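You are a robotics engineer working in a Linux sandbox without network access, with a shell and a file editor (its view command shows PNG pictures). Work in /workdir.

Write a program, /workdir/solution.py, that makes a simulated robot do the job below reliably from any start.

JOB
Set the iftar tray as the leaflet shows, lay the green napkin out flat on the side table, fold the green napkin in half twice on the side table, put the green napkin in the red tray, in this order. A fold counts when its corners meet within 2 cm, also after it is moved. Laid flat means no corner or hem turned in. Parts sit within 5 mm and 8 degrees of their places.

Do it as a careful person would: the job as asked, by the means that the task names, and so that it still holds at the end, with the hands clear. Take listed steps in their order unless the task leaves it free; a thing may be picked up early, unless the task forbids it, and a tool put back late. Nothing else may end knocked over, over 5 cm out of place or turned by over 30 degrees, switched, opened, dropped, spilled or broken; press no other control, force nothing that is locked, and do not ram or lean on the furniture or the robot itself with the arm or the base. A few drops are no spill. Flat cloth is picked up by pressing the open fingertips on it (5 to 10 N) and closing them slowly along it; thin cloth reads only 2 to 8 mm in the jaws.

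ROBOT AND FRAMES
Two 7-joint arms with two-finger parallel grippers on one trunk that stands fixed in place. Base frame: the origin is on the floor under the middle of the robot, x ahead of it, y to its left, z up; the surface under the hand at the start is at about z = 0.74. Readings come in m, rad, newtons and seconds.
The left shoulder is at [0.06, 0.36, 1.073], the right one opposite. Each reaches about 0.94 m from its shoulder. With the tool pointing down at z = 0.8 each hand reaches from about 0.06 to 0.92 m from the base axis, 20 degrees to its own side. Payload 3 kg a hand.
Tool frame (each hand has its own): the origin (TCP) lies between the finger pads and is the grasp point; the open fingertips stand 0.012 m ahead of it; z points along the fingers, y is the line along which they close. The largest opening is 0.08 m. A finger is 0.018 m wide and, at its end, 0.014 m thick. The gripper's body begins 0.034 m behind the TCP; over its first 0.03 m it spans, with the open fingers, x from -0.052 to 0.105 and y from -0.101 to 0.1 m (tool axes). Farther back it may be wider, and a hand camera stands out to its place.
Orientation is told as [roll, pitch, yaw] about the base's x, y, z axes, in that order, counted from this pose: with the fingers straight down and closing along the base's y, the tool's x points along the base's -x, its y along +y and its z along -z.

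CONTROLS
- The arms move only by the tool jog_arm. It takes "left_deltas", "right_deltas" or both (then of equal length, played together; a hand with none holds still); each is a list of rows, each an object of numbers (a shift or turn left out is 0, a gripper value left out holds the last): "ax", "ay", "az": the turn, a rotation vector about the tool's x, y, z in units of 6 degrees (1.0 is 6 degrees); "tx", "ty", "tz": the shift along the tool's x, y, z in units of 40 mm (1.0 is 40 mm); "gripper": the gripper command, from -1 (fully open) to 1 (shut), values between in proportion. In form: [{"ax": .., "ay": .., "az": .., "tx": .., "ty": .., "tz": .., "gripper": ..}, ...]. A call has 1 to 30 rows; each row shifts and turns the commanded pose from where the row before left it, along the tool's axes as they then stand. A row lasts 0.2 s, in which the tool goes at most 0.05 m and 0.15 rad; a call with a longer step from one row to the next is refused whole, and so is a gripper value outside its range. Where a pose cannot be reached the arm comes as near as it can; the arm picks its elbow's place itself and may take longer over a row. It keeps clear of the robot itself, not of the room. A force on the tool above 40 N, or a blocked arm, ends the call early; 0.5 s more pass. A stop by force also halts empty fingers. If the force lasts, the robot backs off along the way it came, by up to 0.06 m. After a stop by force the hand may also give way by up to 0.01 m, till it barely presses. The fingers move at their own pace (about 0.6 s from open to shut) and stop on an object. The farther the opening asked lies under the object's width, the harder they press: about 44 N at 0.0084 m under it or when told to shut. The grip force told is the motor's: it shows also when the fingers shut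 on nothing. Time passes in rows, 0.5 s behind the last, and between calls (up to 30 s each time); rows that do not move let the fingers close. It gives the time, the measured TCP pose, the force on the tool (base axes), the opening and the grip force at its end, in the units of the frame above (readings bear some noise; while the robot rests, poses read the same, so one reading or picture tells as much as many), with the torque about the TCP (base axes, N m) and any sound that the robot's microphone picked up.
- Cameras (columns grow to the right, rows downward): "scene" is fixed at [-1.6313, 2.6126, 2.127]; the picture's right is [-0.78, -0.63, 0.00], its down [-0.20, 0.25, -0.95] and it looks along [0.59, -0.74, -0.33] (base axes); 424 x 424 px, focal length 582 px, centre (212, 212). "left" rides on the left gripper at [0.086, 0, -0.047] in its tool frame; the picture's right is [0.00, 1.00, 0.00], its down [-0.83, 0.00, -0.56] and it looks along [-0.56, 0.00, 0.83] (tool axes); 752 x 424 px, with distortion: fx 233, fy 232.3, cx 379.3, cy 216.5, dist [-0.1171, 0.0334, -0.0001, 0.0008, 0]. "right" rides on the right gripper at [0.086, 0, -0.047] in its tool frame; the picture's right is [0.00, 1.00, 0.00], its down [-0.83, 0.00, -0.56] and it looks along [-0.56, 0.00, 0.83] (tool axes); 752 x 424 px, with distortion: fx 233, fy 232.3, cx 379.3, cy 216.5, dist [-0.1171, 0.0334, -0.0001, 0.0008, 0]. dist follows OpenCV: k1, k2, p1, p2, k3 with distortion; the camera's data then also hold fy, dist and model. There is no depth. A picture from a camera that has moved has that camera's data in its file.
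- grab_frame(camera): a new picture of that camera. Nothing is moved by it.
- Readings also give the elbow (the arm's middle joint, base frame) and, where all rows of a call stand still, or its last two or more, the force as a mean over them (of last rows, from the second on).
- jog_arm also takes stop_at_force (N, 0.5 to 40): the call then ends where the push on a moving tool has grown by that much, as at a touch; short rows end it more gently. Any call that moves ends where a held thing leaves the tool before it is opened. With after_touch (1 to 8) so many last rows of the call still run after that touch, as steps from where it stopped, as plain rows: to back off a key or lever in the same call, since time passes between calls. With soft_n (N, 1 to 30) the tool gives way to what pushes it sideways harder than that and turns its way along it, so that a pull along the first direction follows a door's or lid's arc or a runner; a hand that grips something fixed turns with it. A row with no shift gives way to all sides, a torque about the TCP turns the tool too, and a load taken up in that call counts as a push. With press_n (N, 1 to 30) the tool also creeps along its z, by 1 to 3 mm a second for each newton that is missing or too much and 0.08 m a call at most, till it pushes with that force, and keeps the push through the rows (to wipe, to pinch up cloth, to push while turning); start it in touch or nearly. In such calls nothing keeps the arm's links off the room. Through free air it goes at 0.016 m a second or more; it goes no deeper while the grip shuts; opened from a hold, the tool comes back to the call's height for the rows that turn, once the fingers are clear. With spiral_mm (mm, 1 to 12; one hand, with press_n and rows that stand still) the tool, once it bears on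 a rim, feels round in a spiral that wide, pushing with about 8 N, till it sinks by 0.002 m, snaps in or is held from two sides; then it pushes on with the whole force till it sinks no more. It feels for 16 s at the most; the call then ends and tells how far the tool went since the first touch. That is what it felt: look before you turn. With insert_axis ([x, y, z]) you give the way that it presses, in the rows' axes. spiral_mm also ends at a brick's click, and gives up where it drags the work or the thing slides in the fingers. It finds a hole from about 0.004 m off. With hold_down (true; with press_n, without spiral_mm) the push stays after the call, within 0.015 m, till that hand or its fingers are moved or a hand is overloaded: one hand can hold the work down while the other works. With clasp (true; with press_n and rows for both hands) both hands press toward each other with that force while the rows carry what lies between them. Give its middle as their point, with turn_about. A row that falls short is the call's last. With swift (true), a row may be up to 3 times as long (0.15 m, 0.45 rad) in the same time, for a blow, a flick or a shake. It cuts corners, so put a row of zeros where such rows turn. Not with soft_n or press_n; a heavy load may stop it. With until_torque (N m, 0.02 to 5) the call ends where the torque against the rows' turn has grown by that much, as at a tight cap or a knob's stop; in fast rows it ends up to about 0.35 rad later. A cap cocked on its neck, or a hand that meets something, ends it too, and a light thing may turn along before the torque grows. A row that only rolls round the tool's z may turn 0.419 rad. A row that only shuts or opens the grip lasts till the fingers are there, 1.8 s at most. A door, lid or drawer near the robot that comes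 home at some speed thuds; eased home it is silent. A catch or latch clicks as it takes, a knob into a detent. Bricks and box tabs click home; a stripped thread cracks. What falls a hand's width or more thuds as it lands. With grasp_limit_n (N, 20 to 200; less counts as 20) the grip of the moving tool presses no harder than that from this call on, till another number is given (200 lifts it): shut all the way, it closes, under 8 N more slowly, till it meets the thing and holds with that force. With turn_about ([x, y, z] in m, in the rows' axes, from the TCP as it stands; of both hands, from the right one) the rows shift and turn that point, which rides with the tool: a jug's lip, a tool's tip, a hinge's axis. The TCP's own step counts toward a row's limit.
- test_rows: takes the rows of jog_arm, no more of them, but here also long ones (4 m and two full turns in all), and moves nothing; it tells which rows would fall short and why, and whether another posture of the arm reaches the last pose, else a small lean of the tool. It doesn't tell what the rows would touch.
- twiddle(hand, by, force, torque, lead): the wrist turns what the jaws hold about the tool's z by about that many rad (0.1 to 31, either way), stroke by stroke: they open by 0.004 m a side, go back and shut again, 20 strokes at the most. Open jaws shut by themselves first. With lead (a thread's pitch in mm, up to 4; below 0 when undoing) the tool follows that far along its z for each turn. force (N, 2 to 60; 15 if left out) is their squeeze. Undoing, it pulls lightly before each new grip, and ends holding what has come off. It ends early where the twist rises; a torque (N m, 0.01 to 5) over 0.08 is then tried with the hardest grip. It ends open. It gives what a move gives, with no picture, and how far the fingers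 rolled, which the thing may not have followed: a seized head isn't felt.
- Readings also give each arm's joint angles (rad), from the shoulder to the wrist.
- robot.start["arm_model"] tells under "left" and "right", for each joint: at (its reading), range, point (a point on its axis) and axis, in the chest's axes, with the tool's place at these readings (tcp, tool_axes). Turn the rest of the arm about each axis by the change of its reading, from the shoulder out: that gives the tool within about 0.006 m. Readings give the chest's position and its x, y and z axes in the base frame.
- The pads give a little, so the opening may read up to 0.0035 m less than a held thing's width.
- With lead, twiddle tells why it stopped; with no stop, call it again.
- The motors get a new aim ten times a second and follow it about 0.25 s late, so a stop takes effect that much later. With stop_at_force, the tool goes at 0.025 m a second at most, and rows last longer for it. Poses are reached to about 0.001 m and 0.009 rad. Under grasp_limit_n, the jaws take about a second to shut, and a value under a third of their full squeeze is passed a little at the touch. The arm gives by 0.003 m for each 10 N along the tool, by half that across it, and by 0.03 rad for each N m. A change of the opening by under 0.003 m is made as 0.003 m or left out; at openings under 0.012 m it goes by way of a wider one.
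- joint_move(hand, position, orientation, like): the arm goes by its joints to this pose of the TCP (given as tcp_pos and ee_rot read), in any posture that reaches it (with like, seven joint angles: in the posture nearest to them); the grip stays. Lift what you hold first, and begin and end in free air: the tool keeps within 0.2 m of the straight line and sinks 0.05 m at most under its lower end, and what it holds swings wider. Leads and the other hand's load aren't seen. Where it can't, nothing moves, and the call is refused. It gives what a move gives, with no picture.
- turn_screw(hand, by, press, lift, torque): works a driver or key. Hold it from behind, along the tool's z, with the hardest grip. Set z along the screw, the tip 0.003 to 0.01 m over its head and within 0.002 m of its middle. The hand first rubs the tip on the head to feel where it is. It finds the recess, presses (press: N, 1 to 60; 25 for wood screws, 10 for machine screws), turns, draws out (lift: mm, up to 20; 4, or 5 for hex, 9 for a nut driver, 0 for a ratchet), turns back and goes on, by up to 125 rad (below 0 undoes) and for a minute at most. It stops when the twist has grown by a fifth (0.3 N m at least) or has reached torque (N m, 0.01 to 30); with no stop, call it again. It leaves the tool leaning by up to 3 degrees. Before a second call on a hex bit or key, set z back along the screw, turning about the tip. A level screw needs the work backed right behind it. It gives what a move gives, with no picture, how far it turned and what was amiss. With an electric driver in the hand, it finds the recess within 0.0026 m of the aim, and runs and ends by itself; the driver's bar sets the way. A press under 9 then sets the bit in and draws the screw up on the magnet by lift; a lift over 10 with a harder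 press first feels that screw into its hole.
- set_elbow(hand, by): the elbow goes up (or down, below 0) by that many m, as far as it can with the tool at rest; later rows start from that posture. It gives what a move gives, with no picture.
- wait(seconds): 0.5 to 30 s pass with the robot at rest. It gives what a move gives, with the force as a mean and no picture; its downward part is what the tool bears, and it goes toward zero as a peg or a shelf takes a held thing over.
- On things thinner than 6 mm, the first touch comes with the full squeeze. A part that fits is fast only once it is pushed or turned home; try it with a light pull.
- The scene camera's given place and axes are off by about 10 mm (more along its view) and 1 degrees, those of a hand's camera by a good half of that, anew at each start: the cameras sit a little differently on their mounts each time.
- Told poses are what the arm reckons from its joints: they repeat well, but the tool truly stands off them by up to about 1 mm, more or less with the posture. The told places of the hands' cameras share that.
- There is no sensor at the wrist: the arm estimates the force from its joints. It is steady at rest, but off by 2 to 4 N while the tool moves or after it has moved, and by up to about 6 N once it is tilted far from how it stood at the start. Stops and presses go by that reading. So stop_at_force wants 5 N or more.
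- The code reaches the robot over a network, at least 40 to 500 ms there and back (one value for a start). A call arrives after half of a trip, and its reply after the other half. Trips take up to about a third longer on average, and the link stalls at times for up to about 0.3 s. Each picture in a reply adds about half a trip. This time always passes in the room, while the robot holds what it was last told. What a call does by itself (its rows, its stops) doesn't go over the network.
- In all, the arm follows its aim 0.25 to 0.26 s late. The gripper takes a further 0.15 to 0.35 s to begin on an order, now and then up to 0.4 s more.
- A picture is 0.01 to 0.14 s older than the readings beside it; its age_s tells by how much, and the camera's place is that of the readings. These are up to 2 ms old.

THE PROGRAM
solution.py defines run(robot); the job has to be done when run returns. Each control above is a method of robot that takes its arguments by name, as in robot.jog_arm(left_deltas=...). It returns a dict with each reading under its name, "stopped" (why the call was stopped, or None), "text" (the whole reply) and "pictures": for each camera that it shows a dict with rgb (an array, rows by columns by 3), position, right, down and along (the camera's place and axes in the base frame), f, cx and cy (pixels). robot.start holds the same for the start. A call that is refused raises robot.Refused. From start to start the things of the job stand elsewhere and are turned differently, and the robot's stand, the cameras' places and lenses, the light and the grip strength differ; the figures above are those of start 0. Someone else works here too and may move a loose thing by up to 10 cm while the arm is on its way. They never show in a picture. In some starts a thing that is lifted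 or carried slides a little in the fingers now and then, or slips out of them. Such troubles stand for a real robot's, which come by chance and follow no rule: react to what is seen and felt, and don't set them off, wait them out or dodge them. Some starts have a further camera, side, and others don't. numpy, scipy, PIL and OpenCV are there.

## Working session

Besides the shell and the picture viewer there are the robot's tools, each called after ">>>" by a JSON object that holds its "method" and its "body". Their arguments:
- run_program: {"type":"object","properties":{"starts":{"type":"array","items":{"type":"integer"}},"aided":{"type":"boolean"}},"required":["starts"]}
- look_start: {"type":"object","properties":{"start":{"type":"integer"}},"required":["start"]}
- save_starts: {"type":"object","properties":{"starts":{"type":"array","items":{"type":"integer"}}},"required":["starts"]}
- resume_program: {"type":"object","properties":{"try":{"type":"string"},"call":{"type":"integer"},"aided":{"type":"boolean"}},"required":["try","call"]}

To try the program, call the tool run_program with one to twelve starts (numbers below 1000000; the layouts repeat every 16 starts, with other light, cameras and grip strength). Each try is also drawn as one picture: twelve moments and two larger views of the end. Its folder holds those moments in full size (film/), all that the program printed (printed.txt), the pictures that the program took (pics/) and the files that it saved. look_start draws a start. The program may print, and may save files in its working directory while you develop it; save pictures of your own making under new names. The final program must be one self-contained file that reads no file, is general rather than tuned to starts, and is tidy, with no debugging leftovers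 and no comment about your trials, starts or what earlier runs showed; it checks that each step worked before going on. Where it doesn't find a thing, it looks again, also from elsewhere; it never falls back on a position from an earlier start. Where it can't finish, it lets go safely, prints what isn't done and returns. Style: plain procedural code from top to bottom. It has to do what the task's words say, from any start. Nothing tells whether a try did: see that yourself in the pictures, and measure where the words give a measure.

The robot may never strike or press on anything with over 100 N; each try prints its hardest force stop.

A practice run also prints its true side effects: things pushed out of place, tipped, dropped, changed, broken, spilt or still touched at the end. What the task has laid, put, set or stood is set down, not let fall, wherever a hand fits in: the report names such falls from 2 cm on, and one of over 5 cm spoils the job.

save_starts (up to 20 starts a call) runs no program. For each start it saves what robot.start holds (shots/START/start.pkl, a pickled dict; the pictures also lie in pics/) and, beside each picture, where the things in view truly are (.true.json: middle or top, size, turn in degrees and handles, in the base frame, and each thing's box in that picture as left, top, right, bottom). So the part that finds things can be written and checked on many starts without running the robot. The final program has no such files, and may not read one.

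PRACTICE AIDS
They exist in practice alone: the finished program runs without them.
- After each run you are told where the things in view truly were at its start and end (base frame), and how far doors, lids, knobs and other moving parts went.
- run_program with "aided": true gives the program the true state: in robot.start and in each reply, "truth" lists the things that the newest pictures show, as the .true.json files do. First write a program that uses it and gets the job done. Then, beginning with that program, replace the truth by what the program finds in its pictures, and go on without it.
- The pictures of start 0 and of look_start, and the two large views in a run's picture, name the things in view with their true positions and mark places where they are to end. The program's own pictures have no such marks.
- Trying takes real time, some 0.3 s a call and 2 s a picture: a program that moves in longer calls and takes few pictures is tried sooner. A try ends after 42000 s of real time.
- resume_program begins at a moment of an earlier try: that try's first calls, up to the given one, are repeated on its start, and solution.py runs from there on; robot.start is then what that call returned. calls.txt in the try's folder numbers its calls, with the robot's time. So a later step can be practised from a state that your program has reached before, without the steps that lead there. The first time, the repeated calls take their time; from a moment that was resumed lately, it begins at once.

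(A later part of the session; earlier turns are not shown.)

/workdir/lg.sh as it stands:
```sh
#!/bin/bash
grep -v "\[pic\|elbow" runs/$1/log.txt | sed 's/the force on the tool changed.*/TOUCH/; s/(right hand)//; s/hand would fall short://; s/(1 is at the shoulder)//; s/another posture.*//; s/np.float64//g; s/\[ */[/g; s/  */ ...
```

```bash
cd /workdir; ./lg.sh 093_start57 | cut -c1-240 | head -90
```

```text
room 47 [0.4634 0.0466 -84.8208] ((0.215), (0.6528492226660763)) -0.5771507773339237 [(0.21600000000000003, 0.6535000000000001)] [([0.464, 0.047, 0.748], -85.0)]
 fit look_closer 2 glas 0.33 [0.65 -0.341 0.767] e[0 2 0] 87/87 y4
survey cove 0.39 [0.593 -0.176 0.763] e[0 1 0] 20/19 | bowl 0.63 [0.325 -0.202 0.761] e[0 0 -1] 0/0 | coas 0.55 [0.437 -0.306 0.753] e[0 0 -2] 17/15 | date 0.55 [0.296 -0.327 0.75 ] e[0 -1 1] 3/180 y-1 | date 0.55 [0.284 -0.127 0.759] e[-1 
 fit take 1 coas 0.48 [0.437 -0.305 0.756] e[0 1 1] 16/15
 fit take 2 coas 0.51 [0.437 -0.305 0.756] e[0 1 1] 16/15
 fingers call 74 t 85.2 113 None [0.4375 -0.3064 0.7631] [74.9 16. 0.2] F [0.2 -0.3 1.5] gap 0.0579 20.4
 fit bring_to_seat 1 coas 0.29 [0.564 0.004 0.798] e[0 1 1] 0/1
 fingers call 84 t 96.4 135 None [0.5648 0.0037 0.7591] [59.9 0.2 0. ] F [0.1 -0.5 1.2] gap 0.0739 0.2
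 fit look_closer 2 coas 0.52 [0.564 0.003 0.752] e[0 1 0] 0/0
SET 1 call 91
TRUE coas [1.5 -1.3] z0.752 t0
 ELBOW NO 91 35 [0.98 0.73 -0.31 1.54 -0.17 1.28 -0.71] ['g', 'set_next_part', 'take', 'come_near']
 ELBOW NO 91 32 [0.98 0.73 -0.31 1.54 -0.17 1.28 -0.71] ['g', 'set_next_part', 'take', 'come_near']
 fit take 1 glas 0.36 [0.651 -0.342 0.766] e[1 1 -1] 86/87 y5
 fit take 2 glas 0.34 [0.65 -0.341 0.767] e[0 2 0] 87/87 y5
 fingers call 98 t 115.8 158 None [0.6506 -0.3423 0.772 ] [-22. -0.4 -0.4] F [-0.2 0.3 1. ] gap 0.0538 20.3
 ! 106 jog_arm stopped in row 8 : TOUCH
 fingers call 107 t 127.7 179 None [0.4334 0.0445 0.776 ] [128.8 0.2 0.3] F [-0.4 0.7 2. ] gap 0.0698 0.0
 fit look_closer 2 glas 0.37 [0.433 0.043 0.771] e[-1 1 0] 87/87 y3
SET 1 call 114
TRUE coas [1.5 -1.3] z0.752 t0
 fit take 1 glas 0.36 [0.431 0.042 0.77 ] e[-3 0 -1] 87/87 y5
 fit take 2 glas 0.36 [0.433 0.043 0.771] e[-1 1 0] 87/87 y3
 fingers call 121 t 143.5 200 None [0.4167 0.0661 0.7726] [126.7 -38.8 -28.8] F [0.3 1.6 0.2] gap 0.057 20.9
 fit bring_to_seat 1 glas 0.26 [0.565 0.005 0.838] e[0 1 2] 0/0
 fit check_seat 1 coas 0.47 [0.564 0.004 0.752] e[0 2 0] 0/0
 ! 130 jog_arm stopped in row 8 : TOUCH
 fingers call 131 t 156.4 223 None [0.5655 0.0027 0.8223] [81. 38.2 -6.2] F [-1.6 0.7 2.2] gap 0.073 0.1
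 joints swung [-0.5 -0.29 -0.12 2.44 -0.04 0.99 -1.37] [-0.39 0.32 0.96 2.26 0.81 0.38 -1.64] [0.05 0.36 1.4 ] [0.22 -0.35 1.36]
 fit look_closer 2 glas 0.30 [0.567 0.003 0.792] e[1 0 0] 0/0
SET 2 call 141
TRUE coas [0.6 -0.2] z0.752 t0 | glas [0.7 0.8] z0.792 t0
 fit take 1 cove 0.46 [0.593 -0.176 0.764] e[0 1 1] 18/19
 fit take 2 cove 0.41 [0.593 -0.176 0.764] e[0 1 1] 19/19
 fingers call 148 t 176.8 249 None [0.5988 -0.1752 0.7767] [45. -0. 19.6] F [0.8 1. 2.1] gap 0.015 23.1
 fit bring_to_seat 1 cove 0.25 [0.567 0.004 0.89 ] e[0 1 1] 0/1
 fit check_seat 1 glas 0.35 [0.565 0.004 0.792] e[-1 1 0] 0/0
 fingers call 158 t 187.3 268 None [0.5666 0.0049 0.8594] [74.8 -0.4 0.2] F [-0.1 -0.5 1.7] gap 0.031 0.0
 fit look_closer 2 cove 0.49 [0.566 0.004 0.846] e[0 0 0] 0/0
SET 3 call 165
TRUE cove [-0.3 0.9] z0.846 t0 | coas [0.6 -0.2] z0.752 t0 | glas [0.7 0.8] z0.792 t0
 fit take 1 bowl 0.60 [0.325 -0.202 0.763] e[0 0 1] 0/0
 fit take 2 bowl 0.60 [0.325 -0.202 0.763] e[0 0 1] 0/0
 fingers call 172 t 204.8 291 None [0.3142 -0.1628 0.7752] [15.3 -15.6 -4.4] F [-0.4 -0.6 1.2] gap 0.0027 33.8
 fit bring_to_seat 1 bowl 0.35 [0.557 0.1 0.8 ] e[0 0 -1] 0/0
 fingers call 182 t 215.8 315 None [0.5175 0.1122 0.7697] [74.9 -4.4 -15.4] F [-0.7 -0.1 1.7] gap 0.0189 0.1
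 fit look_closer 2 bowl 0.62 [0.555 0.102 0.757] e[0 0 1] 0/0
SET 4 call 189
TRUE cove [-0.3 0.9] z0.846 t0 | bowl [-0.9 -1.6] z0.756 t0 | coas [0.6 -0.2] z0.752 t0 | glas [0.7 0.8] z0.792 t0
 fit take 1 date 0.49 [0.484 -0.164 0.759] e[0 0 0] 0/0 y0
 fit take 2 date 0.49 [0.484 -0.164 0.759] e[0 0 0] 0/0 y0
 fingers call 196 t 239.5 346 None [0.4844 -0.1634 0.7685] [0.8 -0.2 0.2] F [0.2 0.8 3.1] gap 0.0157 18.7
 fingers call 205 t 248.7 364 None [0.4693 -0.2484 0.7695] [16.4 0.3 -0.1] F [1.7 -0.2 0.8] gap 0.0218 0.1
 fit look_closer 2 date 0.51 [0.472 -0.248 0.759] e[0 0 0] 0/0 y-2
SET 4 call 212
TRUE cove [-0.3 0.9] z0.846 t0 | bowl [-0.9 -1.6] z0.756 t0 | coas [0.6 -0.2] z0.752 t0 | glas [0.7 0.8] z0.792 t0
 fit take 1 date 0.36 [0.472 -0.248 0.759] e[0 0 0] 0/0 y5
 fit take 2 date 0.38 [0.472 -0.247 0.759] e[0 1 0] 0/0 y-1
 fingers call 219 t 267.2 385 None [0.4718 -0.2473 0.766 ] [105.1 7.8 2.2] F [1. -0.5 1.9] gap 0.0328 18.3
 ELBOW NO 221 17 [-0.32 0.29 0.51 2.62 -0.01 0.27 -1.65] ['g', 'set_next_part', 'bring_to_seat', 'come_near']
 fit check_seat 1 bowl 0.55 [0.555 0.102 0.757] e[0 0 1] 0/0
 fingers call 229 t 281.2 412 None [0.555 0.1056 0.7771] [95.3 -29.8 -2.6] F [0.3 1.4 1.3] gap 0.0387 0.1
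 fit look_closer 2 date 0.53 [0.555 0.102 0.757] e[-1 1 0] 0/44 y3
SET 5 call 236
TRUE cove [-0.3 0.9] z0.846 t0 | bowl [-0.9 -1.6] z0.756 t0 | coas [0.6 -0.2] z0.752 t0 | date [0.2 -0.6] z0.757 t44 y1 | glas [0.7 0.8] z0.792 t0
 fit take 1 date 0.47 [0.284 -0.126 0.759] e[-1 0 0] 0/0 y-0
 fit take 2 date 0.47 [0.284 -0.126 0.759] e[-1 0 0] 0/0 y-0
 fingers call 243 t 300.6 438 None [0.2862 -0.1265 0.7668] [175.1 0.9 14.2] F [-0.8 -0.9 6.5] gap 0.0328 18.1
 fit check_seat 1 bowl 0.46 [0.555 0.102 0.757] e[0 0 1] 0/0
 fingers call 253 t 316.4 473 None [0.557 0.0857 0.7844] [95. -29.8 -2.6] F [-0.1 1.3 1. ] gap 0.0387 0.0
 fit look_closer 2 date 0.42 [0.557 0.081 0.757] e[0 0 0] 0/44 y4
SET 6 call 260
TRUE cove [-0.3 0.9] z0.846 t0 | bowl [-0.9 -1.6] z0.756 t0 | coas [0.6 -0.2] z0.752 t0 | date [0.2 -0.6] z0.757 t44 y1 | date [20.2 -1.4] z0.757 t44 y0 | glas [0.7 0.8] z0.792 t0
 fit take 1 date 0.51 [0.295 -0.327 0.759] e[-1 -1 10] 0/180 y0
 fit take 2 date 0.49 [0.296 -0.325 0.749] e[0 1 0] 0/180 y0
 fingers call 267 t 334.9 498 None [0.2971 -0.3216 0.756 ] [68.2 -29.9 11.7] F [0.7 2. 1.1] gap 0.0328 19.3
 fit check_seat 1 bowl 0.58 [0.555 0.103 0.757] e[0 1 1] 0/0
 fingers call 277 t 351.3 543 None [0.5531 0.125 0.7863] [95.4 -24. -2.2] F [0.2 1.6 0.9] gap 0.0382 0.1
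 fit look_closer 2 date 0.46 [0.554 0.122 0.762] e[0 -1 5] 14/180 y3
SET 7 call 284
TRUE cove [-0.3 0.9] z0.846 t0 | bowl [-0.9 -1.6] z0.756 t0 | coas [0.6 -0.2] z0.752 t0 | date [0.2 -0.6] z0.757 t44 y1 | date [20.2 -1.4] z0.757 t44 y0 | date [-21.9 -0.7] z0.757 t180 y0 | glas [0.7 0.8] z0.792 t0
see_napkin call 291 t 364.0: [0.405 0.3841] -> {..}
 area 0.288 1 [0.438 0.265 76.908] [193. 188.] [14. 27. 67. 28.] blunt 34 flat 0 folded 0 TRUE open 0.3 top 0.798 dist [57, 63, 72, 134, 186, 198]
pinch call 301 t 385.8: {..} -> None
 call 301 t 385.8 614 None [0.4185 0.3395 0.7737] [87.2 12. -0.6] F [0.5 -0.5 0.8] gap 0.0019 34.2
lift_napkin call 303 t 388.6: right {..} -> True
 joints [-0.48 -0.29 -0.14 2.44 -0.04 0.99 -1.38] [0.79 0.42 0.35 1.49 -0.22 0.74 0.15] [0.05 0.36 1.4 ] [0.18 -0.2 1.33]
 napkin [[0.411, 0.282, 0.81], [0.413, 0.356, 0.899], [0.398, 0.299, 1.119], [0.507, 0.347, 0.929]] 0.13 1.153
lowest_tip call 320 t 409.1: [..] [0.5178 0.1984 1.5495] -> (array([0.4906, 0.1616, 1.2205]), array([0.109 , 0.3104, 0.9443]), (144.47147730766795))
 napkin [[0.487, 0.158, 1.228], [0.482, 0.226, 1.318], [0.483, 0.184, 1.509], [0.574, 0.208, 1.347]] 0.12 1.562
```

```bash
cd /workdir; ./lg.sh 093_start57 | cut -c1-250 | sed -n 91,200p | grep -v "joints\|^ *rel"
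```

```text
 shut left left [-1 0 -11] gap 0.0018 right [39 16 12] gap 0.0019 span 0.31
 fingers call 328 t 422.7 809 None [0.4997 0.0519 1.3306] [59.9 60.5 -35.3] F [-0.7 0.1 2.4] gap 0.08 0.1
take_lowest_corner call 331 t 425.6: -> None
 napkin [[0.5, 0.299, 1.341], [0.539, 0.241, 1.059], [0.515, 0.324, 0.905], [0.549, 0.338, 1.05]] 0.1 1.341
 cands 0.51 [19 -54 -292] h155 e73; 0.46 [-26 54 -282] h-38 e17; 0.43 [-30 42 -286] h12 e8; 0.42 [-28 43 -282] h-31 e7;
 chosen cost -0.50 yaw -50 final 90 [19 -54 -292] askew 5 sense 1
 shut right left [-2 0 -11] gap 0.0018 right [-7 -29 6] gap 0.0018 span 0.285
take_side_corner call 384 t 480.4: -> 90
 napkin [[0.501, 0.179, 1.371], [0.496, 0.157, 1.085], [0.522, 0.208, 0.937], [0.59, 0.202, 1.084]] 0.09 1.371
lay_flat call 391 t 496.1: 90 -> None
 napkin [[0.305, 0.588, 0.752], [0.312, 0.296, 0.748], [0.497, 0.238, 0.741], [0.546, 0.536, 0.741]] 0.84 0.761
 ELBOW NO 391 17 [1.33 0.36 -0.18 1.92 0.37 0.56 -0.69] ['park', 'attempt', 'travel', 'follow']
travel broke off: a pose is out of reach.
see_napkin call 396 t 507.4: [0.405 0.4341] -> {..}
 area 0.830 1 [0.388 0.418 81.469] [313. 267.] [3. 37. 5. 16.] blunt 12 flat 0 folded 0 TRUE open 0.84 top 0.761 dist [194, 246, 292, 302, 335, 399]
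pinch call 406 t 526.5: {..} -> None
 call 406 t 526.5 1268 None [0.4749 0.3074 0.7733] [-9.4 -2.2 -11.7] F [1.1 0.2 0.8] gap 0.0022 4.1
lift_napkin call 408 t 530.8: right {..} -> True
 napkin [[0.384, 0.377, 0.795], [0.516, 0.327, 0.901], [0.493, 0.347, 1.146], [0.437, 0.415, 0.913]] 0.13 1.156
lowest_tip call 425 t 551.1: [..] [0.5186 0.1999 1.5496] -> (array([0.5223, 0.2036, 1.1812]), array([-0.0252, -0.3064, 0.9516]), (157.17105513342327))
 napkin [[0.52, 0.202, 1.186], [0.537, 0.122, 1.29], [0.543, 0.168, 1.553], [0.457, 0.24, 1.322]] 0.12 1.564
 shut left left [4 -1 -15] gap 0.0018 right [-6 -45 10] gap 0.0022 span 0.35
 fingers call 433 t 564.5 1451 None [0.4989 0.0506 1.3307] [60.2 60.8 -34.9] F [-1. 0.9 2.4] gap 0.08 0.0
take_lowest_corner call 436 t 569.1: -> None
 napkin [[0.499, 0.303, 1.347], [0.473, 0.277, 1.05], [0.48, 0.298, 0.912], [0.536, 0.346, 1.061]] 0.12 1.347
 cands 0.58 [-30 50 -273] h-28 e4; 0.55 [-29 52 -274] h-32 e6; 0.55 [-30 50 -273] h-28 e4; 0.52 [-31 47 -274] h-23 e4;
 chosen cost -0.54 yaw -217 final -90 [-30 50 -273] askew 15 sense 1
 shut right left [3 0 -16] gap 0.0018 right [4 -4 -18] gap 0.0027 span 0.266
take_side_corner call 490 t 635.2: -> -90
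 napkin [[0.502, 0.178, 1.376], [0.505, 0.237, 1.086], [0.516, 0.197, 0.942], [0.496, 0.122, 1.091]] 0.09 1.376
 ELBOW NO 492 15 [1. 0.92 -0.3 0.59 0.47 1.4 -0.75] ['spread', 'g', 'lay_flat', 'follow']
A step with the napkin broke off: a pose is out of reach.
 fingers call 493 t 642.6 1867 None [0.5401 0.3016 1.1394] [90.1 19.7 0. ] F [0.4 0.4 1.1] gap 0.0501 0.0
 ! 494 test_rows right row 2 (row 2: the arm is stretched; short by 0.02 m and 0.0 rad; no clear posture reaches the last pose from here; it does with the tool turned by [0.0, -0.489, -0.175] rad about the base axes)
follow broke off: a pose is out of reach.
 ELBOW NO 494 18 [1. 0.93 -0.3 0.57 0.48 1.4 -0.75] ['park', 'attempt', 'travel', 'follow']
travel broke off: a pose is out of reach.
 fingers call 498 t 654.1 1935 None [0.2947 0.5333 0.7692] [-60. 0. 0.2] F [-0.1 -1.2 0.5] gap 0.0603 0.1
free_the_hands call 500 t 657.5: -> None
 napkin [[0.279, 0.555, 0.78], [0.396, 0.388, 0.749], [0.421, 0.297, 0.741], [0.455, 0.418, 0.747]] 0.28 0.782
see_napkin call 504 t 663.4: [0.405 0.4341] -> {..}
 area 0.257 1 [0.348 0.417 -38.122] [275. 156.] [36. 9. 111. 15.] blunt 49 flat 0 folded 0 TRUE open 0.28 top 0.782 dist [66, 94, 125, 206, 225, 297]
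pinch call 515 t 680.8: {..} -> None
 call 515 t 680.8 2002 None [0.3897 0.3441 0.7742] [-29.6 0.1 0.1] F [0.1 1. -0.9] gap 0.0022 6.9
lift_napkin call 517 t 685.5: right {..} -> True
 napkin [[0.317, 0.358, 0.919], [0.4, 0.401, 0.868], [0.379, 0.323, 1.046], [0.42, 0.411, 1.053]] 0.13 1.161
lowest_tip call 534 t 705.8: [..] [0.5213 0.2016 1.55 ] -> (array([0.5109, 0.2153, 1.2679]), array([-0.0804, 0.4885, 0.8689]), (70.29753839901522))
 napkin [[0.461, 0.153, 1.309], [0.528, 0.237, 1.283], [0.508, 0.141, 1.438], [0.551, 0.219, 1.481]] 0.12 1.579
 shut left left [-16 13 -7] gap 0.0 right [47 -24 76] gap 0.0024 span 0.269
A step with the napkin broke off: the left hand missed the corner.
 fingers call 540 t 714.5 2182 None [0.5097 0.2253 1.2847] [-108.9 -150.8 53.4] F [-2.4 -1.3 0.4] gap 0.0496 0.2
trail_down broke off: a pose is out of reach.
free_the_hands call 547 t 727.2: -> None
 napkin [[0.461, 0.153, 1.309], [0.528, 0.238, 1.283], [0.508, 0.141, 1.438], [0.55, 0.218, 1.48]] 0.12 1.579
see_napkin call 556 t 740.1: [0.405 0.4341] -> {..}
 area 0.242 1 [0.525 0.21 90. ] [220. 172.] [37. 6. 32. 56.] blunt 20 flat 0 folded 0 TRUE open 0.26 top 0.79 dist [120, 121, 130, 137, 205, 240]
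pinch call 567 t 757.0: {..} -> None
 call 567 t 757.0 2324 None [0.5337 0.2531 0.7729] [68.8 -0.4 0.7] F [0.9 0.6 -1. ] gap 0.0099 27.6
lift_napkin call 569 t 760.4: right {..} -> True
 napkin [[0.499, 0.211, 0.92], [0.501, 0.251, 0.82], [0.548, 0.245, 0.91], [0.573, 0.295, 1.123]] 0.13 1.158
lowest_tip call 586 t 780.5: [..] [0.5205 0.201 1.5501] -> (array([0.4668, 0.2231, 1.2285]), array([0.3547, -0.1186, 0.9274]), (48.441325201747624))
 napkin [[0.487, 0.158, 1.315], [0.478, 0.224, 1.229], [0.531, 0.206, 1.327], [0.556, 0.194, 1.526]] 0.14 1.568
 shut left left [2 1 -20] gap 0.0018 right [9 -42 45] gap 0.0099 span 0.308
 fingers call 594 t 795.8 2507 None [0.4988 0.0501 1.3289] [60.1 60.5 -35.1] F [-0.5 1.5 2.6] gap 0.0798 0.1
take_lowest_corner call 597 t 798.7: -> None
 napkin [[0.407, 0.368, 1.069], [0.5, 0.302, 1.351], [0.497, 0.206, 1.078], [0.496, 0.198, 0.933]] 0.14 1.351
 cands 1.08 [-50 63 -268] h-81 e8; 0.99 [-50 63 -269] h-82 e8; 0.95 [-51 63 -268] h-78 e9; 0.95 [-48 62 -267] h-80 e8;
 chosen cost -0.20 yaw -179 final -90 [-50 63 -268] askew 0 sense -1
 shut right left [0 0 -20] gap 0.0018 right [8 -1 -24] gap 0.0018 span 0.266
take_side_corner call 651 t 864.4: -> -90
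 napkin [[0.549, 0.114, 1.089], [0.5, 0.18, 1.38], [0.452, 0.234, 1.1], [0.488, 0.177, 0.948]] 0.13 1.38
lay_flat call 658 t 880.5: -90 -> None
 napkin [[0.221, 0.338, 0.741], [0.248, 0.582, 0.758], [0.454, 0.589, 0.741], [0.521, 0.294, 0.747]] 0.74 0.779
 ELBOW NO 658 17 [1.43 0.39 -0.29 1.9 0.44 0.59 -0.72] ['park', 'attempt', 'travel', 'follow']
travel broke off: a pose is out of reach.
see_napkin call 662 t 886.5: [0.405 0.4341] -> {..}
 area 0.725 1 [0.373 0.441 -1.515] [292. 288.] [65. 14. 33. 2.] blunt 18 flat 0 folded 0 TRUE open 0.74 top 0.779 dist [206, 246, 302, 303, 342, 396]
pinch call 673 t 904.1: {..} -> None
 call 673 t 904.1 2930 None [0.4571 0.3217 0.7729] [91. 11.5 0.4] F [-0.1 1.7 -0.4] gap 0.0018 34.4
lift_napkin call 675 t 907.1: right {..} -> True
```

View /workdir/runs/093_start57/film.png

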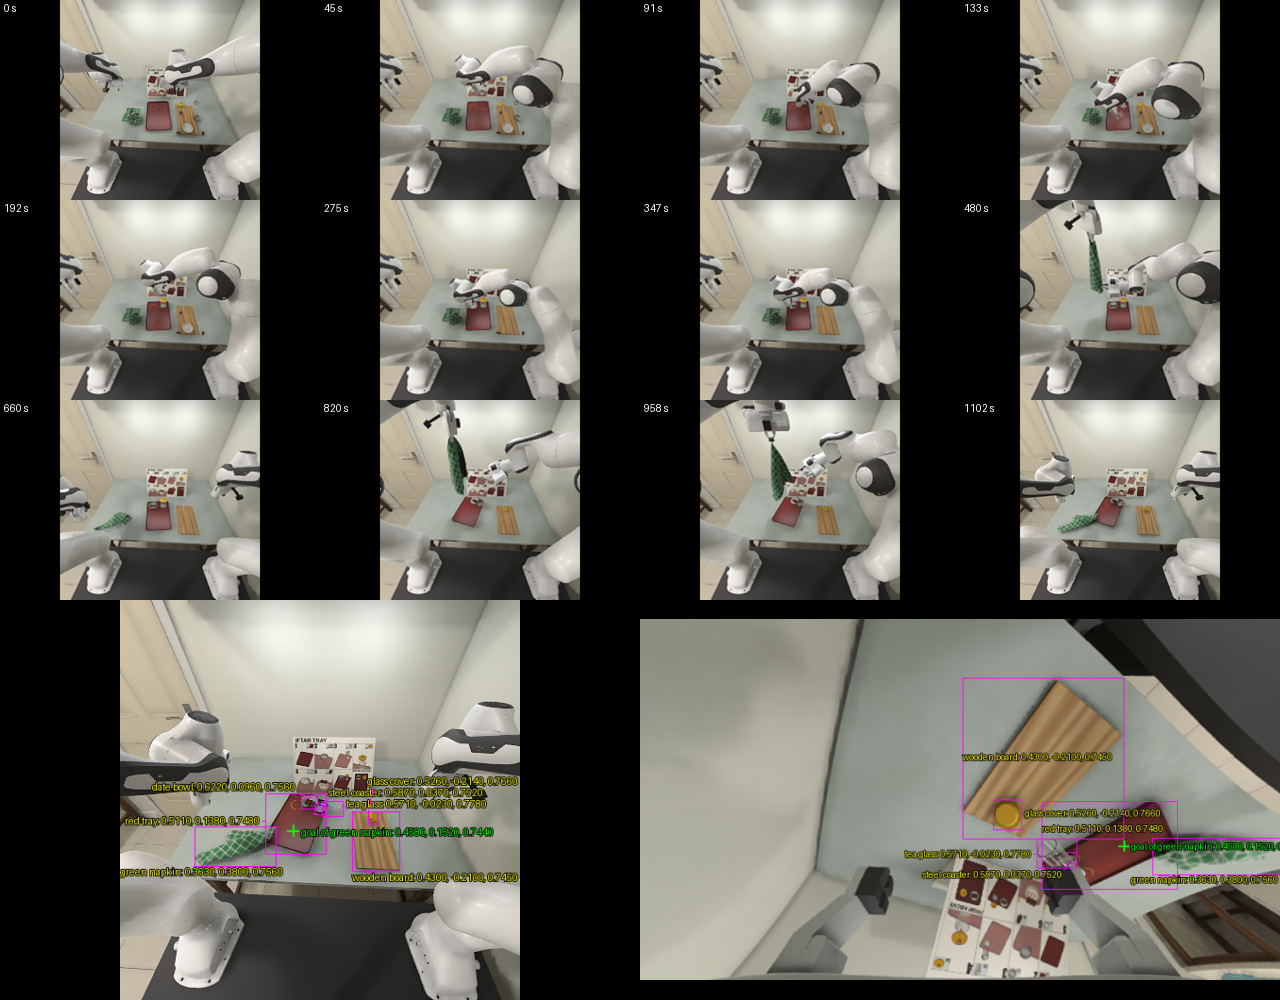

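```bash
cd /workdir; cat dev.py | head -40; sed -n 1,58p exp/common.py; sed -n 535,570p runs/093_start57/calls.txt | cut -c1-160
```

```text
import sys,pickle,glob,time
for f in sorted(glob.glob('/workdir/src/*.py')): exec(compile(open(f).read(),f,'exec'))
np.set_printoptions(precision=4,suppress=True,linewidth=200)
PIX=0.0
def views(d,sel=None):
    if not d.startswith(('runs','/')): d='/workdir/runs/'+d
    f=open(f'{d}/log.pkl','rb'); V=[]
    while True:
        try: v=pickle.load(f)
        except Exception: break
        S['mount']=v['mount']
        if sel is None or (sel(v) if callable(sel) else v['n'] in sel):
            v['rgb']=cv2.imdecode(v['rgb'],1); V.append(v); S.update(v['state'])
    S.setdefault('obstacles',{}); S.setdefault('wall',-1.0); S.setdefault('held',None)
    return V
def tru(V,name):
    for v in V:
        t=[t for t in v['truth'] if t['name']==name]
        if t: return t
def save(n,im):
    im=np.clip(im,0,255).astype(np.uint8)
    cv2.imwrite(f'/workdir/v/{n}.png',im[...,::-1] if im.ndim==3 else im)
def tile(ims,cols):
    ims=list(ims)
    while len(ims)%cols: ims.append(ims[0]*0)
    return np.vstack([np.hstack(ims[i:i+cols]) for i in range(0,len(ims),cols)])


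import pickle, time, builtins, sys, traceback
np.set_printoptions(precision=4,suppress=True,linewidth=200)
cv2.setNumThreads(1)
_f=open('log.txt','w'); _p=open('log.pkl','wb')
def print(*a,**k):
    k.pop('flush',None); builtins.print(*a,**k,file=_f,flush=True)
def tr(name):
    return [t for t in S.get('truth',[]) if t['name']==name]
def _truth(r):
    if r.get('truth'):
        names={t['name'] for t in r['truth']}
        S['truth']=[t for t in S.get('truth',[]) if t['name'] not in names]+r['truth']
def look(hand,tag=''):
    r=S['robot'].grab_frame(camera=hand); _truth(r)
    v=dict(r['pictures'][hand],hand=hand,tool=pose(hand),gap=gap(hand))
    S['npic']=S.get('npic',-1)+1
    who='/'.join(f.name for f in traceback.extract_stack()[:-1] if f.name in globals() and f.name not in('run','main','_run'))
    pickle.dump(dict(v,rgb=cv2.imencode('.png',v['rgb'])[1],truth=r.get('truth'),poses={h:pose(h) for h in HANDS},tag=tag or who,n=S['npic'],mount={h:m.copy() for h,m in S['mount'].items()},state={k:S[k] for k in ('tray','leaflet','table','board','wall') if k in S}),_p); _p.flush()
    print(f"  [pic {S['npic']} {hand} call {S['robot'].n} t {S['reading']['time']} {who}]")
    v['n']=S['npic']
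    return v
def rep(h,tag=''):
    r=S['reading']; print(tag,'call',S['robot'].n,'t',r['time'],round(time.time()-S['t0']),r['stopped'],pose(h)[0],angles_of(h,pose(h)[1]).round(1),'F',force(h),'gap',gap(h),r[h+'_finger_force'],flush=True)
def nap():
    n=tr('green napkin')[0]; print('   napkin',n['own_corners'],n['lies_open'],n['top_z']); return np.array(n['own_corners']),np.array(n['centre'])
def keep(name):
    pickle.dump({k:v for k,v in S.items() if k not in('robot','reading','t0','npic')},open(f'{name}.pkl','wb'))
def restore(path):
    S.update(pickle.load(open('/workdir/runs/'+path+'.pkl','rb')))
class Wrap:
    def __init__(s,r): s.r=r; s.n=0
    def __getattr__(s,k):
        a=getattr(s.r,k)
        if k in('start','Refused'): return a
        def f(**kw):
            s.n+=1; r=a(**kw); _truth(r)
            extra=[l for l in r['text'].split('\n') if not l.startswith(('time','left_','right_','chest','head pan','taken','left joints','right joints','stops so far'))]
            if extra and 'every row is in reach' not in r['text']: print('    !',s.n,k,' | '.join(extra)[:300])
            if 'right_elbow' in r and r['right_elbow'][1]<min(-0.47,S.get('elb',0)-0.01): S['elb']=r['right_elbow'][1]; print('    elbow',s.n,r['right_elbow'],[f.name for f in traceback.extract_stack()][-6:-2])
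            return r
        return f
_run=globals().get('run')
def run(robot):
    robot=Wrap(robot)
    S.update(robot=robot,reading=robot.start,truth=robot.start.get('truth',[]),t0=time.time(),mount={h:np.zeros(6) for h in HANDS},obstacles={},wall=-1.0,table=(0.0,1.0),held=None,loose=[],set=[],tried=[],margin=.004)
    try: (globals().get('main') or _run)(robot)
    except Exception as e: print("EXC",repr(e),[(f.name,f.lineno) for f in traceback.extract_tb(e.__traceback__)][1:])
_TRAYS=np.array([[.552,-.247],[.529,-.245],[.491,-.283],[.422,-.032],[.424,-.219],[.45,-.042],[.49,-.126],[.411,-.118],[.537,-.228],[.464,.047],[.423,-.036],[.448,-.175],[.42,-.087],[.542,-.252],[.447,-.12],[.434,-.162]])
def layout():
    c=[t for t in tr('red tray') if 'centre' in t][0]['centre']; return int(np.linalg.norm(_TRAYS-c[:2],axis=1).argmin())
import os
START=int(os.getcwd().split('start')[-1]) if 'start' in os.getcwd() else -1
def spy(name,after=None):
    f=globals()[name]
    def g(*a,**k):
        short=lambda x:'{..}' if isinstance(x,dict) else '[..]' if isinstance(x,list) and x and isinstance(x[0],dict) else np.round(x,4) if isinstance(x,float) else x
535 706.1 s test_rows
536 706.9 s jog_arm
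537 706.9 s test_rows
538 711.5 s jog_arm
539 713.3 s jog_arm
540 714.5 s jog_arm
541 714.5 s test_rows
542 715.5 s jog_arm
543 717.2 s joint_move
544 717.2 s test_rows
545 724.2 s jog_arm
546 725.2 s jog_arm
547 727.2 s joint_move
548 729.6 s joint_move
549 729.7 s test_rows
550 734.7 s jog_arm
551 734.8 s test_rows
552 737.6 s jog_arm
553 737.6 s grab_frame
554 737.9 s test_rows
555 740.1 s jog_arm
556 740.1 s grab_frame
557 742.3 s joint_move
558 742.5 s test_rows
559 745.6 s jog_arm
560 745.8 s test_rows
561 750.6 s jog_arm
562 750.7 s grab_frame
563 750.8 s test_rows
564 752.4 s jog_arm
565 755.7 s jog_arm
566 755.8 s test_rows
567 757.0 s jog_arm
568 757.0 s test_rows
569 760.4 s jog_arm
570 760.5 s test_rows
```

```bash
cd /workdir; cat src/a_motion.py src/d_room.py
```

```text
import itertools

import cv2
import numpy as np
from scipy import ndimage
from scipy.optimize import least_squares
from scipy.spatial.transform import Rotation

HANDS = ("left", "right")
UP = np.array([0.0, 0.0, 1.0])
TOOL_DOWN = np.diag([-1.0, 1.0, -1.0])
TIP = 0.012           # fingertips ahead of the TCP
MAX_GAP = 0.08
TABLE_Z = 0.74
TABLE_WIDTH = 1.23
ROW_KEYS = ("tx", "ty", "tz", "ax", "ay", "az")

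# The steps of the job.
SET = "set the tray as the leaflet shows"
LAY = "lay the napkin out flat"
FOLD = "fold the napkin in half twice"
PUT = "put the napkin in the tray"

# What the program knows: the robot, its last readings, and all that it has measured.
S = {}


def require(condition, trouble):
    """Break off the step in hand unless the condition holds."""
    if not condition:
        raise RuntimeError(trouble)


def attempt(action, *arguments, **options):
    """Carry out an action and tell whether it got to its end."""
    try:
        action(*arguments, **options)
    except (RuntimeError, S["robot"].Refused) as trouble:
        print(f"{action.__name__} broke off: {trouble}.")
        return False
    return True


# ---------------------------------------------------------------- geometry

def unit(v):
    return np.asarray(v, float) / max(np.linalg.norm(v), 1e-12)


def wrap(angle, period=360.0):
    return (angle + period / 2) % period - period / 2


def heading(v):
    return np.degrees(np.arctan2(v[1], v[0]))


def direction(degrees):
    return np.array([np.cos(np.radians(degrees)), np.sin(np.radians(degrees))])


def left_of(way):
    return np.array([-way[1], way[0]])


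def at(xy, z):
    return np.array([xy[0], xy[1], z], float)


def turn(axis, degrees):
    return Rotation.from_rotvec(unit(axis) * np.radians(degrees)).as_matrix()


def attitude(yaw, pitch=0.0, roll=0.0):
    """Tool axes. At yaw 0 the camera looks along +x; a positive pitch lifts it."""
    return Rotation.from_euler("xyz", [roll, pitch, yaw], degrees=True).as_matrix() @ TOOL_DOWN


# ---------------------------------------------------------------- moving

def other(hand):
    return "left" if hand == "right" else "right"


def pose(hand):
    reading = S["reading"]
    axes = Rotation.from_euler("xyz", reading[hand + "_ee_rot"]).as_matrix() @ TOOL_DOWN
    return np.array(reading[hand + "_tcp_pos"]), axes


def gap(hand):
    return S["reading"][hand + "_finger_gap"]


def force(hand):
    return np.array(S["reading"][hand + "_wrist_force"])


def grip_value(opening):
    return float(np.clip(1 - 2 * opening / MAX_GAP, -1, 1))


def jog(rows, **options):
    S["reading"] = S["robot"].jog_arm(**{hand + "_deltas": r for hand, r in rows.items()}, **options)
    return S["reading"]["stopped"]


def angles_of(hand, axes):
    """The tool's yaw, counted within the span of this hand's wrist, and its lean about the base's x and y."""
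    hinge = np.cross(-UP, axes[:, 2])
    lean = unit(hinge) * np.degrees(np.arctan2(np.linalg.norm(hinge), -axes[2, 2]))
    yaw = heading(Rotation.from_rotvec(-lean, degrees=True).apply(-axes[:, 0]))
    middle = np.interp(np.linalg.norm(lean), [45, 90], [70, 15]) * (1 if hand == "right" else -1)
    return np.array([middle + wrap(yaw - middle), lean[0], lean[1]])


def axes_of(angles):
    return Rotation.from_rotvec([angles[1], angles[2], 0], degrees=True).as_matrix() @ attitude(angles[0])


def row_between(a, b):
    shift = a[1].T @ (b[0] - a[0]) / 0.04
    twist = Rotation.from_matrix(a[1].T @ b[1]).as_rotvec(degrees=True) / 6
    return dict(zip(ROW_KEYS, map(float, (*shift, *twist))))


def rows_along(paths, step, swing=7.5):
    """Rows that lead each hand through its poses, the hands keeping pace."""
    last = {hand: pose(hand) for hand in paths}
    rows = {hand: [] for hand in paths}
    for goals in zip(*paths.values()):
        legs = {hand: (last[hand][0], np.asarray(goal[0]) - last[hand][0], angles_of(hand, last[hand][1]),
                       angles_of(hand, goal[1]) - angles_of(hand, last[hand][1]))
                for hand, goal in zip(paths, goals)}
        count = max(max(np.linalg.norm(leg[1]) / step, (abs(leg[3][0]) + np.hypot(*leg[3][1:])) / swing) for leg in legs.values())
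        count = max(1, int(np.ceil(count)))
        for hand, (place, shift, angles, change) in legs.items():
            for part in np.arange(1, count + 1) / count:
                here = place + part * shift, axes_of(angles + part * change)
                rows[hand].append(row_between(last[hand], here))
                last[hand] = here
    return rows


def over_table(place, axes):
    """Whether fingertips, hand, camera and wrist all stay over the table in this pose, or beside it."""
    hand = np.array([[0, 0, TIP - 0.002], [0.105, 0, -0.034], [-0.052, 0, -0.034], [0, 0.102, -0.034], [0, -0.102, -0.034]])
    points = place + np.vstack([hand @ axes.T, -0.21 * axes[:, 2] - 0.11 * UP])
    return ((points[:, 2] > TABLE_Z) | (points[:, 1] > S["table"][1] - 0.002)).all()


def arm_at(hand, joints):
    """The TCP and the tool's axes at these joint angles, and a point on each joint's axis with that axis."""
    model = S["robot"].start["arm_model"][hand]
    place, turned, points, axes = np.array(S["reading"]["chest position"]), np.eye(3), [], []
    for point, axis, angle in zip(model["point"], model["axis"], np.degrees(joints - model["at"])):
        points.append(place + turned @ point)
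        axes.append(turned @ axis)
        turned = turned @ turn(axis, angle)
        place = points[-1] - turned @ point
    return place + turned @ model["tcp"], turned @ np.transpose(model["tool_axes"]), np.array(points), np.array(axes)


def elbow_keeps_off_wall(rows):
    """Foresee the right elbow: the arm turns its joints as little as it can, but may swing anywhere when one is at its end or races."""
    joints, track = np.array(S["reading"]["right_joint angles"]), []
    low, high = np.transpose(S["robot"].start["arm_model"]["right"]["range"])
    low, high = np.minimum(low + 0.01, joints - 0.005), np.maximum(high - 0.01, joints + 0.005)
    for row in np.repeat([[row[key] / 2 for key in ROW_KEYS] for row in rows], 2, 0):
        tcp, tool, points, axes = arm_at("right", joints)
        effect = np.vstack([np.cross(axes, tcp - points).T, axes.T])
        change = np.linalg.pinv(effect, 0.005) @ np.r_[tool @ row[:3] * 0.04, tool @ np.radians(6 * row[3:])]
        joints = joints + change
        calm = ((low < joints) & (joints < high) & (np.abs(change) < 0.25)).all()
        track.append(points[3, 1] - 0.02 if calm else points[1, 1] - np.linalg.norm(points[3] - points[1]))
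    return min(track) > min(S["wall"] + 0.08, S["reading"]["right_elbow"][1] - 0.025)


def feasible(paths):
    """Whether the arms reach all of these paths, the hands staying over the table and the right elbow off the wall."""
    if not all(over_table(*goal) for path in paths.values() for goal in path):
        return False
    if "right" in paths and not elbow_keeps_off_wall(rows_along(paths, 0.045)["right"]):
        return False
    for coarseness in itertools.count(1):
        rows = rows_along(paths, 0.045 * coarseness, 7.5 * coarseness)
        if len(next(iter(rows.values()))) <= 30:
            return "every row is in reach" in S["robot"].test_rows(**{hand + "_deltas": r for hand, r in rows.items()})["text"]


def follow(paths, step=0.045, opening=None, **options):
    """Lead each hand through the poses in paths[hand], and check that it got to the last."""
    rows = rows_along(paths, step)
    count = len(next(iter(rows.values())))
    require(feasible(paths), "a pose is out of reach")
    if opening is not None:
        for r in rows.values():
            r[0]["gripper"] = grip_value(opening)
    for first in range(0, count, 30):
        stopped = jog({hand: r[first:first + 30] for hand, r in rows.items()}, **options)
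        require(not stopped, f"a move was stopped ({stopped})")
    require(all(np.linalg.norm(pose(hand)[0] - path[-1][0]) < 0.012 for hand, path in paths.items()), "a move fell short")


def by_hand(steps):
    """The paths that a list of steps makes, each step with a pose for every hand that moves."""
    return {hand: [poses[hand] for poses in steps] for hand in steps[0]}


def move(hand, place, axes=None, **options):
    follow({hand: [(np.asarray(place, float), pose(hand)[1] if axes is None else axes)]}, **options)


def set_fingers(hand, opening, **options):
    jog({hand: [{"gripper": grip_value(opening)}]}, **options)
    return gap(hand)


# ---------------------------------------------------------------- the leaflet, and room for the hands

LEAFLET_LEAN = np.radians(28)
# The red patches in the leaflet's lower row of panels: across the sheet, and up along it.
LEAFLET_PATCHES = ([(0.116, 0.019), (0.187, 0.019), (0.187, 0.122), (0.116, 0.122)],
                   [(0.028, 0.112), (0.096, 0.104), (0.073, 0.035), (0.006, 0.045)],
                   [(-0.198, 0.014), (-0.078, 0.014), (-0.078, 0.06), (-0.19, 0.06)],
                   [(-0.078, 0.014), (0.0, 0.014), (0.0, 0.03), (-0.078, 0.03)])
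SHOULDER = {"left": np.array([0.06, 0.36, 1.073]), "right": np.array([0.06, -0.36, 1.073])}
FOLDED_ARM = 0.225     # the wrist comes no nearer to the shoulder


def on_leaflet(frame, grid):
    """Base points of sheet points (up, across); the frame lies in the middle of the sheet's foot."""
    xy = placed(frame, np.stack([grid[..., 1], grid[..., 0] * np.sin(LEAFLET_LEAN)], -1))
    return np.concatenate([xy, TABLE_Z + grid[..., :1] * np.cos(LEAFLET_LEAN)], -1)


def find_leaflet(view):
    """The leaflet's frame and how well it matches the view (1 at best)."""
    cell = 0.005
    model = np.zeros((27, 85), np.float32)
    for patch in LEAFLET_PATCHES:
        cv2.fillPoly(model, [np.round((np.array(patch) + [0.21, 0]) / cell).astype(np.int32)], 1)
    rgb = cv2.blur(view["rgb"], (3, 3)).astype(np.float32)
    red = np.where(clear_pixels(view), is_red(rgb) & (rgb[..., 0] > 1.3 * rgb[..., 1]), 0.4).astype(np.float32)
    grid = plan_grid([0, -0.65], [0.134, 0.65], cell)
    best, best_match = None, -1.0
    for x in np.arange(0.52, 0.96, 0.008):
        for yaw in np.arange(-123.0, -56.0, 3.0):
            frame = np.array([x, view["position"][1], yaw])
            match = cv2.matchTemplate(sample(red, project(view, on_leaflet(frame, grid))), model, cv2.TM_CCOEFF_NORMED)[0]
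            if match.max() > best_match:
                best, best_match = np.r_[placed(frame, [grid[0, match.argmax() + 42, 1], 0]), yaw], match.max()
    return best, best_match


def note_leaflet(frame):
    sheet = on_leaflet(frame, plan_grid([0, -0.215], [0.305, 0.216], 0.01)).reshape(-1, 3)
    stand = raised(placed(frame, plan_grid([-0.215, 0], [0.216, 0.2], 0.01).reshape(-1, 2)), TABLE_Z + 0.003)
    S["leaflet"] = frame
    S["obstacles"]["leaflet"] = np.vstack([sheet, stand])


def note_tray(frame):
    cells = plan_grid(-TRAY_HALF, TRAY_HALF + 0.001, 0.005).reshape(-1, 2)
    rim = cells[(np.abs(cells) > TRAY_HALF - 0.006).any(1)]
    S["tray"] = frame
    S["obstacles"]["tray"] = raised(placed(frame, rim), TABLE_Z + 0.016)


def hand_boxes(opening):
    """The hand as boxes (low corner, high corner) in its tool frame; the fingers come first."""
    half = opening / 2
    return np.array([[[-0.009, half, -0.01], [0.009, half + 0.014, TIP]],
                     [[-0.009, -half - 0.014, -0.01], [0.009, -half, TIP]],
                     [[-0.011, half + 0.003, -0.034], [0.011, half + 0.026, -0.01]],
                     [[-0.011, -half - 0.026, -0.034], [0.011, -half - 0.003, -0.01]],
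                     [[-0.026, -0.103, -0.11], [0.026, 0.103, -0.034]],
                     [[-0.052, -0.02, -0.11], [-0.026, 0.02, -0.034]],
                     [[0.026, -0.025, -0.1], [0.106, 0.025, -0.034]],
                     [[-0.055, -0.06, -0.3], [0.06, 0.06, -0.09]]])


def clearance(place, axes, opening=MAX_GAP, ignore=()):
    """The least distance of the hand in this pose from the known things, the wall and, fingers aside, the table."""
    boxes = hand_boxes(opening)
    body = place + np.vstack([box_corners(*box.T) for box in boxes[4:]]) @ axes.T
    least = min(0.1, body[:, 2].min() - TABLE_Z, body[:, 1].min() - S["wall"])
    if S["held"] and "held" not in ignore:
        load = points_of(S["held"])
        boxes = np.concatenate([boxes, [[load.min(0), load.max(0)]]])
    for name, points in S["obstacles"].items():
        near = points[np.abs(points - place).max(1) < 0.33]
        if name not in ignore and len(near):
            local = ((near - place) @ axes)[:, None]
            outside = np.maximum(boxes[:, 0] - local, local - boxes[:, 1])
            least = min(least, (np.linalg.norm(np.maximum(outside, 0), axis=2) + np.minimum(outside.max(2), 0)).min())
    return least


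def wrist_of(hand, place, axes):
    """The wrist's place from the shoulder in this pose, and its twist and its bend in degrees, with the elbow upright."""
    arm = place - 0.207 * axes[:, 2] - SHOULDER[hand]
    ahead = unit(at(arm, 0))
    outward = unit(ahead - axes[:, 2] * (ahead @ axes[:, 2]))
    wrist = arm - 0.088 * outward
    twist = heading([-outward @ axes[:, 0], -outward @ axes[:, 1]]) - (45 if hand == "right" else -45)
    slant = np.degrees(np.arccos(min((wrist @ wrist + 0.0476) / (0.786 * np.linalg.norm(wrist)), 1))) + 12
    return wrist, wrap(twist), heading([wrist @ ahead, wrist[2]]) - slant - heading([axes[:, 2] @ ahead, axes[2, 2]])


def reach_margin(hand, place, axes):
    """How far the pose lies inside the arm's reach, in metres; below 0 it is out of reach."""
    wrist, twist, _ = wrist_of(hand, place, axes)
    return min(0.705 - np.linalg.norm(wrist), np.linalg.norm(wrist) - FOLDED_ARM, (148 - abs(twist)) * 0.003)


def in_reach(hand, place, axes):
    """The pose at place, leaned toward or away from the shoulder as little as the arm needs."""
    place = np.asarray(place, float)
    hinge = np.cross(place - SHOULDER[hand], UP)
    leaned = (turn(hinge, lean) @ axes for lean in sorted(range(-45, 46, 3), key=abs))
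    return place, next((a for a in leaned if reach_margin(hand, place, a) > 0), axes)


def viewing_pose(target, yaw, pitch, distance):
    """The pose in which the camera sees target from that distance, well clear of the fingers."""
    axes = attitude(yaw, pitch)
    sight = axes @ np.array([-np.sin(np.radians(42)), 0, np.cos(np.radians(42))])
    return target - distance * sight - axes @ CAMERA_PLACE, axes


def way_is_clear(hand, start, goal, opening):
    """Whether the straight way keeps off all things, and far enough from the shoulder."""
    first, last = angles_of(hand, start[1]), angles_of(hand, goal[1])
    count = int(max(np.linalg.norm(goal[0] - start[0]) / 0.02, np.abs(last - first).sum() / 10)) + 2
    between = ((start[0] + part * (goal[0] - start[0]), axes_of(first + part * (last - first))) for part in np.linspace(0, 1, count)[1:-1])
    return all(np.linalg.norm(wrist_of(hand, *p)[0]) > FOLDED_ARM - 0.002 and clearance(*p, opening) > 0.012 for p in between)


def route(hand, goal, lowest=0.0, opening=MAX_GAP):
    """Poses that lead to goal: up as far as is needed, across (round the leaflet, the shoulder or the glass), and down."""
    start = pose(hand)
    outward = SHOULDER[hand][:2] + 0.42 * direction(bearing(hand, (start[0] + goal[0]) / 2))
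    for z in np.arange(max(lowest, min(start[0][2], goal[0][2])), 1.06, 0.02):
        first, last = [(at(p, max(z, p[2])), axes) for p, axes in (start, goal)]
        detours = [[], [(at(outward, z), goal[1])], [(p - [0.08 * (p[0] > 0.45), 0, 0], axes) for p, axes in (first, last)]]
        if S["held"]:
            detours.append([(at(placed(S["tray"], FREE_END), z), goal[1])])
        for detour in detours:
            way = [first, *detour, last]
            if all(way_is_clear(hand, a, b, opening) for a, b in zip(way, way[1:])):
                return way + [goal]
    return [(at(p, max(1.06, p[2])), axes) for p, axes in (start, goal)] + [goal]


def look_at(hand, target, yaw, pitch=25.0, distance=0.24):
    """A view of target from about the asked side, or None if the hand finds no room for it."""
    straighten(hand)
    for more_yaw in (0, 20, -20, 45, -45):
        for more_pitch, farther in ((0, 0), (0, 0.04), (-15, 0.02), (-15, 0.07), (-30, 0.05), (-30, 0.12), (-40, 0.16)):
            goal = viewing_pose(target, yaw + more_yaw, max(pitch + more_pitch, -20), distance + farther)
            if reach_margin(hand, *goal) > 0 and clearance(*goal) > 0.025:
                path = {hand: route(hand, goal)}
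                if feasible(path):
                    follow(path, opening=MAX_GAP)
                    return look(hand)
    return None


def tries_near(xy):
    """How often a hand has already reached for this place."""
    return sum(np.linalg.norm(xy[:2] - place) < 0.025 for place in S["tried"])


def bearing(hand, xy):
    return heading(np.asarray(xy)[:2] - SHOULDER[hand][:2])


def swing_to(hand, place, axes, like=None):
    """Go to a pose in free air by the joints, ending with the elbow upright, or in a posture like the one given."""
    swing, twist = np.radians([bearing(hand, place - 0.2 * axes[:, 2]), angles_of(hand, axes)[0]]) * (1 if hand == "left" else -1)
    S["reading"] = S["robot"].joint_move(
        hand=hand, position=place.tolist(), orientation=Rotation.from_matrix(axes @ TOOL_DOWN).as_euler("xyz").tolist(),
        like=like or [-swing, 0.0, 0.0, 2.2, 0.0, 1.0, twist - swing])
    require(not S["reading"]["stopped"], "a move by the joints was stopped")


def straighten(hand):
    """Stand the elbow of an empty hand upright again if it has drifted, so that it keeps off the wall and the other arm."""
    joints, (place, axes) = S["reading"][hand + "_joint angles"], pose(hand)
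    if abs(joints[2]) > (0.5 if place[2] > 0.95 else 0.8) or abs(joints[4]) > 1.5 or S["reading"][hand + "_elbow"][1] < S["wall"] + 0.14:
        if place[2] > 0.95 or attempt(move, hand, *in_reach(hand, at(place, 0.96), axes)):
            attempt(swing_to, hand, *pose(hand))
        else:
            S["reading"] = S["robot"].set_elbow(hand=hand, by=0.1)


def travel(hand, goal, lowest=0.0, opening=MAX_GAP):
    """Take the empty hand to goal."""
    straighten(hand)
    follow({hand: route(hand, goal, lowest, opening)}, opening=opening)


def park(hand):
    """Take the empty hand out of the other's way."""
    y, yaw = (0.62, -45) if hand == "left" else (min(-0.38, S["tray"][1] - 0.36), 30)
    goal = np.array([0.42, y, 1.05]), attitude(yaw)
    if np.linalg.norm(pose(hand)[0] - goal[0]) > 0.02:
        place, axes = pose(hand)
        for z in (0.98, 0.93, 0.88):
            if place[2] > z - 0.01 or attempt(move, hand, *in_reach(hand, at(place, z), axes)):
                break
        if not attempt(travel, hand, goal, 1.0):
            require(pose(hand)[0][2] > 0.86, f"the {hand} arm is stuck")
            swing_to(hand, *goal)
    straighten(hand)


def calibrate(hand, earlier):
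    """Look at the two rings from several sides and fit the camera's mount to these and the earlier views. Gives the views."""
    side = 1 if hand == "right" else -1
    for more in (0, 25, -15):
        target = at(placed(S["tray"], (BOWL_RING + GLASS_RING) / 2), TRAY_Z)
        views = list(filter(None, [look_at(hand, target, bearing(hand, target) + side * (yaw + more), pitch, distance)
                                   for yaw, pitch, distance in ((-50, 28, 0.25), (0, -5, 0.3), (55, 30, 0.34), (115, 20, 0.25))]))
        for used in (earlier + views, views):
            frame = fit_mounts(used, S["tray"]) if views else None
            if frame is not None:
                note_tray(frame)
                return views
        find_tray(hand)
    raise RuntimeError(f"the {hand} camera could not be measured")


def find_tray(hand):
    """Find the empty tray from above, looking from further places if need be."""
    y = S["tray"][1] if "tray" in S else pose(hand)[0][1] + 0.05
    for x, aside in ((0.5, 0.0), (0.58, 0.1), (0.45, -0.1), (0.5, 0.2)):
        attempt(follow, {hand: route(hand, in_reach(hand, [x, y + aside, 1.05], attitude(0, 20)), 1.0)})
        frame = tray_from_rings(look(hand))
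        if frame is not None:
            note_tray(frame)
            return True
    return False


def locate_leaflet(hand):
    for aside in (0.0, 0.12, -0.12):
        move(hand, [0.53, S["tray"][1] + aside, 1.05], attitude(0, -12))
        frame, match = find_leaflet(look(hand))
        if match > 0.55:
            note_leaflet(frame)
            return True
    return False


def edge_on_line(view, inside, way, length):
    """How far from a place inside it the table top ends along way, or None: its tint is greener than all beyond it."""
    grid = placed(np.r_[inside, heading(way)], plan_grid([0, -0.06], [length, 0.06], 0.001))
    rgb, valid = plan_of(view, grid, TABLE_Z)
    seen = valid.sum(1) > 20
    if seen.sum() < 100:
        return None
    colours = np.ma.median(np.ma.array(np.log(rgb + 10), mask=~np.dstack([valid] * 3)), 1)
    colours = np.column_stack([np.interp(np.arange(len(seen)), np.flatnonzero(seen), channel) for channel in colours[seen].T])
    slope = np.linalg.norm(ndimage.gaussian_filter1d(colours, 1.5, axis=0, order=1), axis=1)
    fading = -ndimage.gaussian_filter1d(colours[:, 1] - colours[:, 0], 5, order=1)
    edge = np.argmax(np.minimum(slope, 0.03) * np.minimum(fading, 0.003) * np.linspace(1, 0.5, len(seen)))
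    edge = max(edge - 4, 0) + slope[max(edge - 4, 0):edge + 5].argmax()
    return 0.001 * edge if fading[edge] > 0.001 else None


def measure_table():
    """Find the table's left and front edges. The wall stands at its right end."""
    for x, aside in ((0.45, 0.48), (0.5, 0.4), (0.42, 0.55)):
        y = S["tray"][1] + aside
        travel("left", (np.array([x, y, 1.05]), attitude(0, 20)))
        view = look("left")
        left = edge_on_line(view, [x, y - 0.1], direction(90), 0.35)
        front = left and edge_on_line(view, [x, y - 0.18 + left], direction(180), 0.3)
        if front:
            S["table"], S["wall"] = (x - front, y - 0.1 + left), y - 0.1 + left - TABLE_WIDTH
            return True
    return False
```

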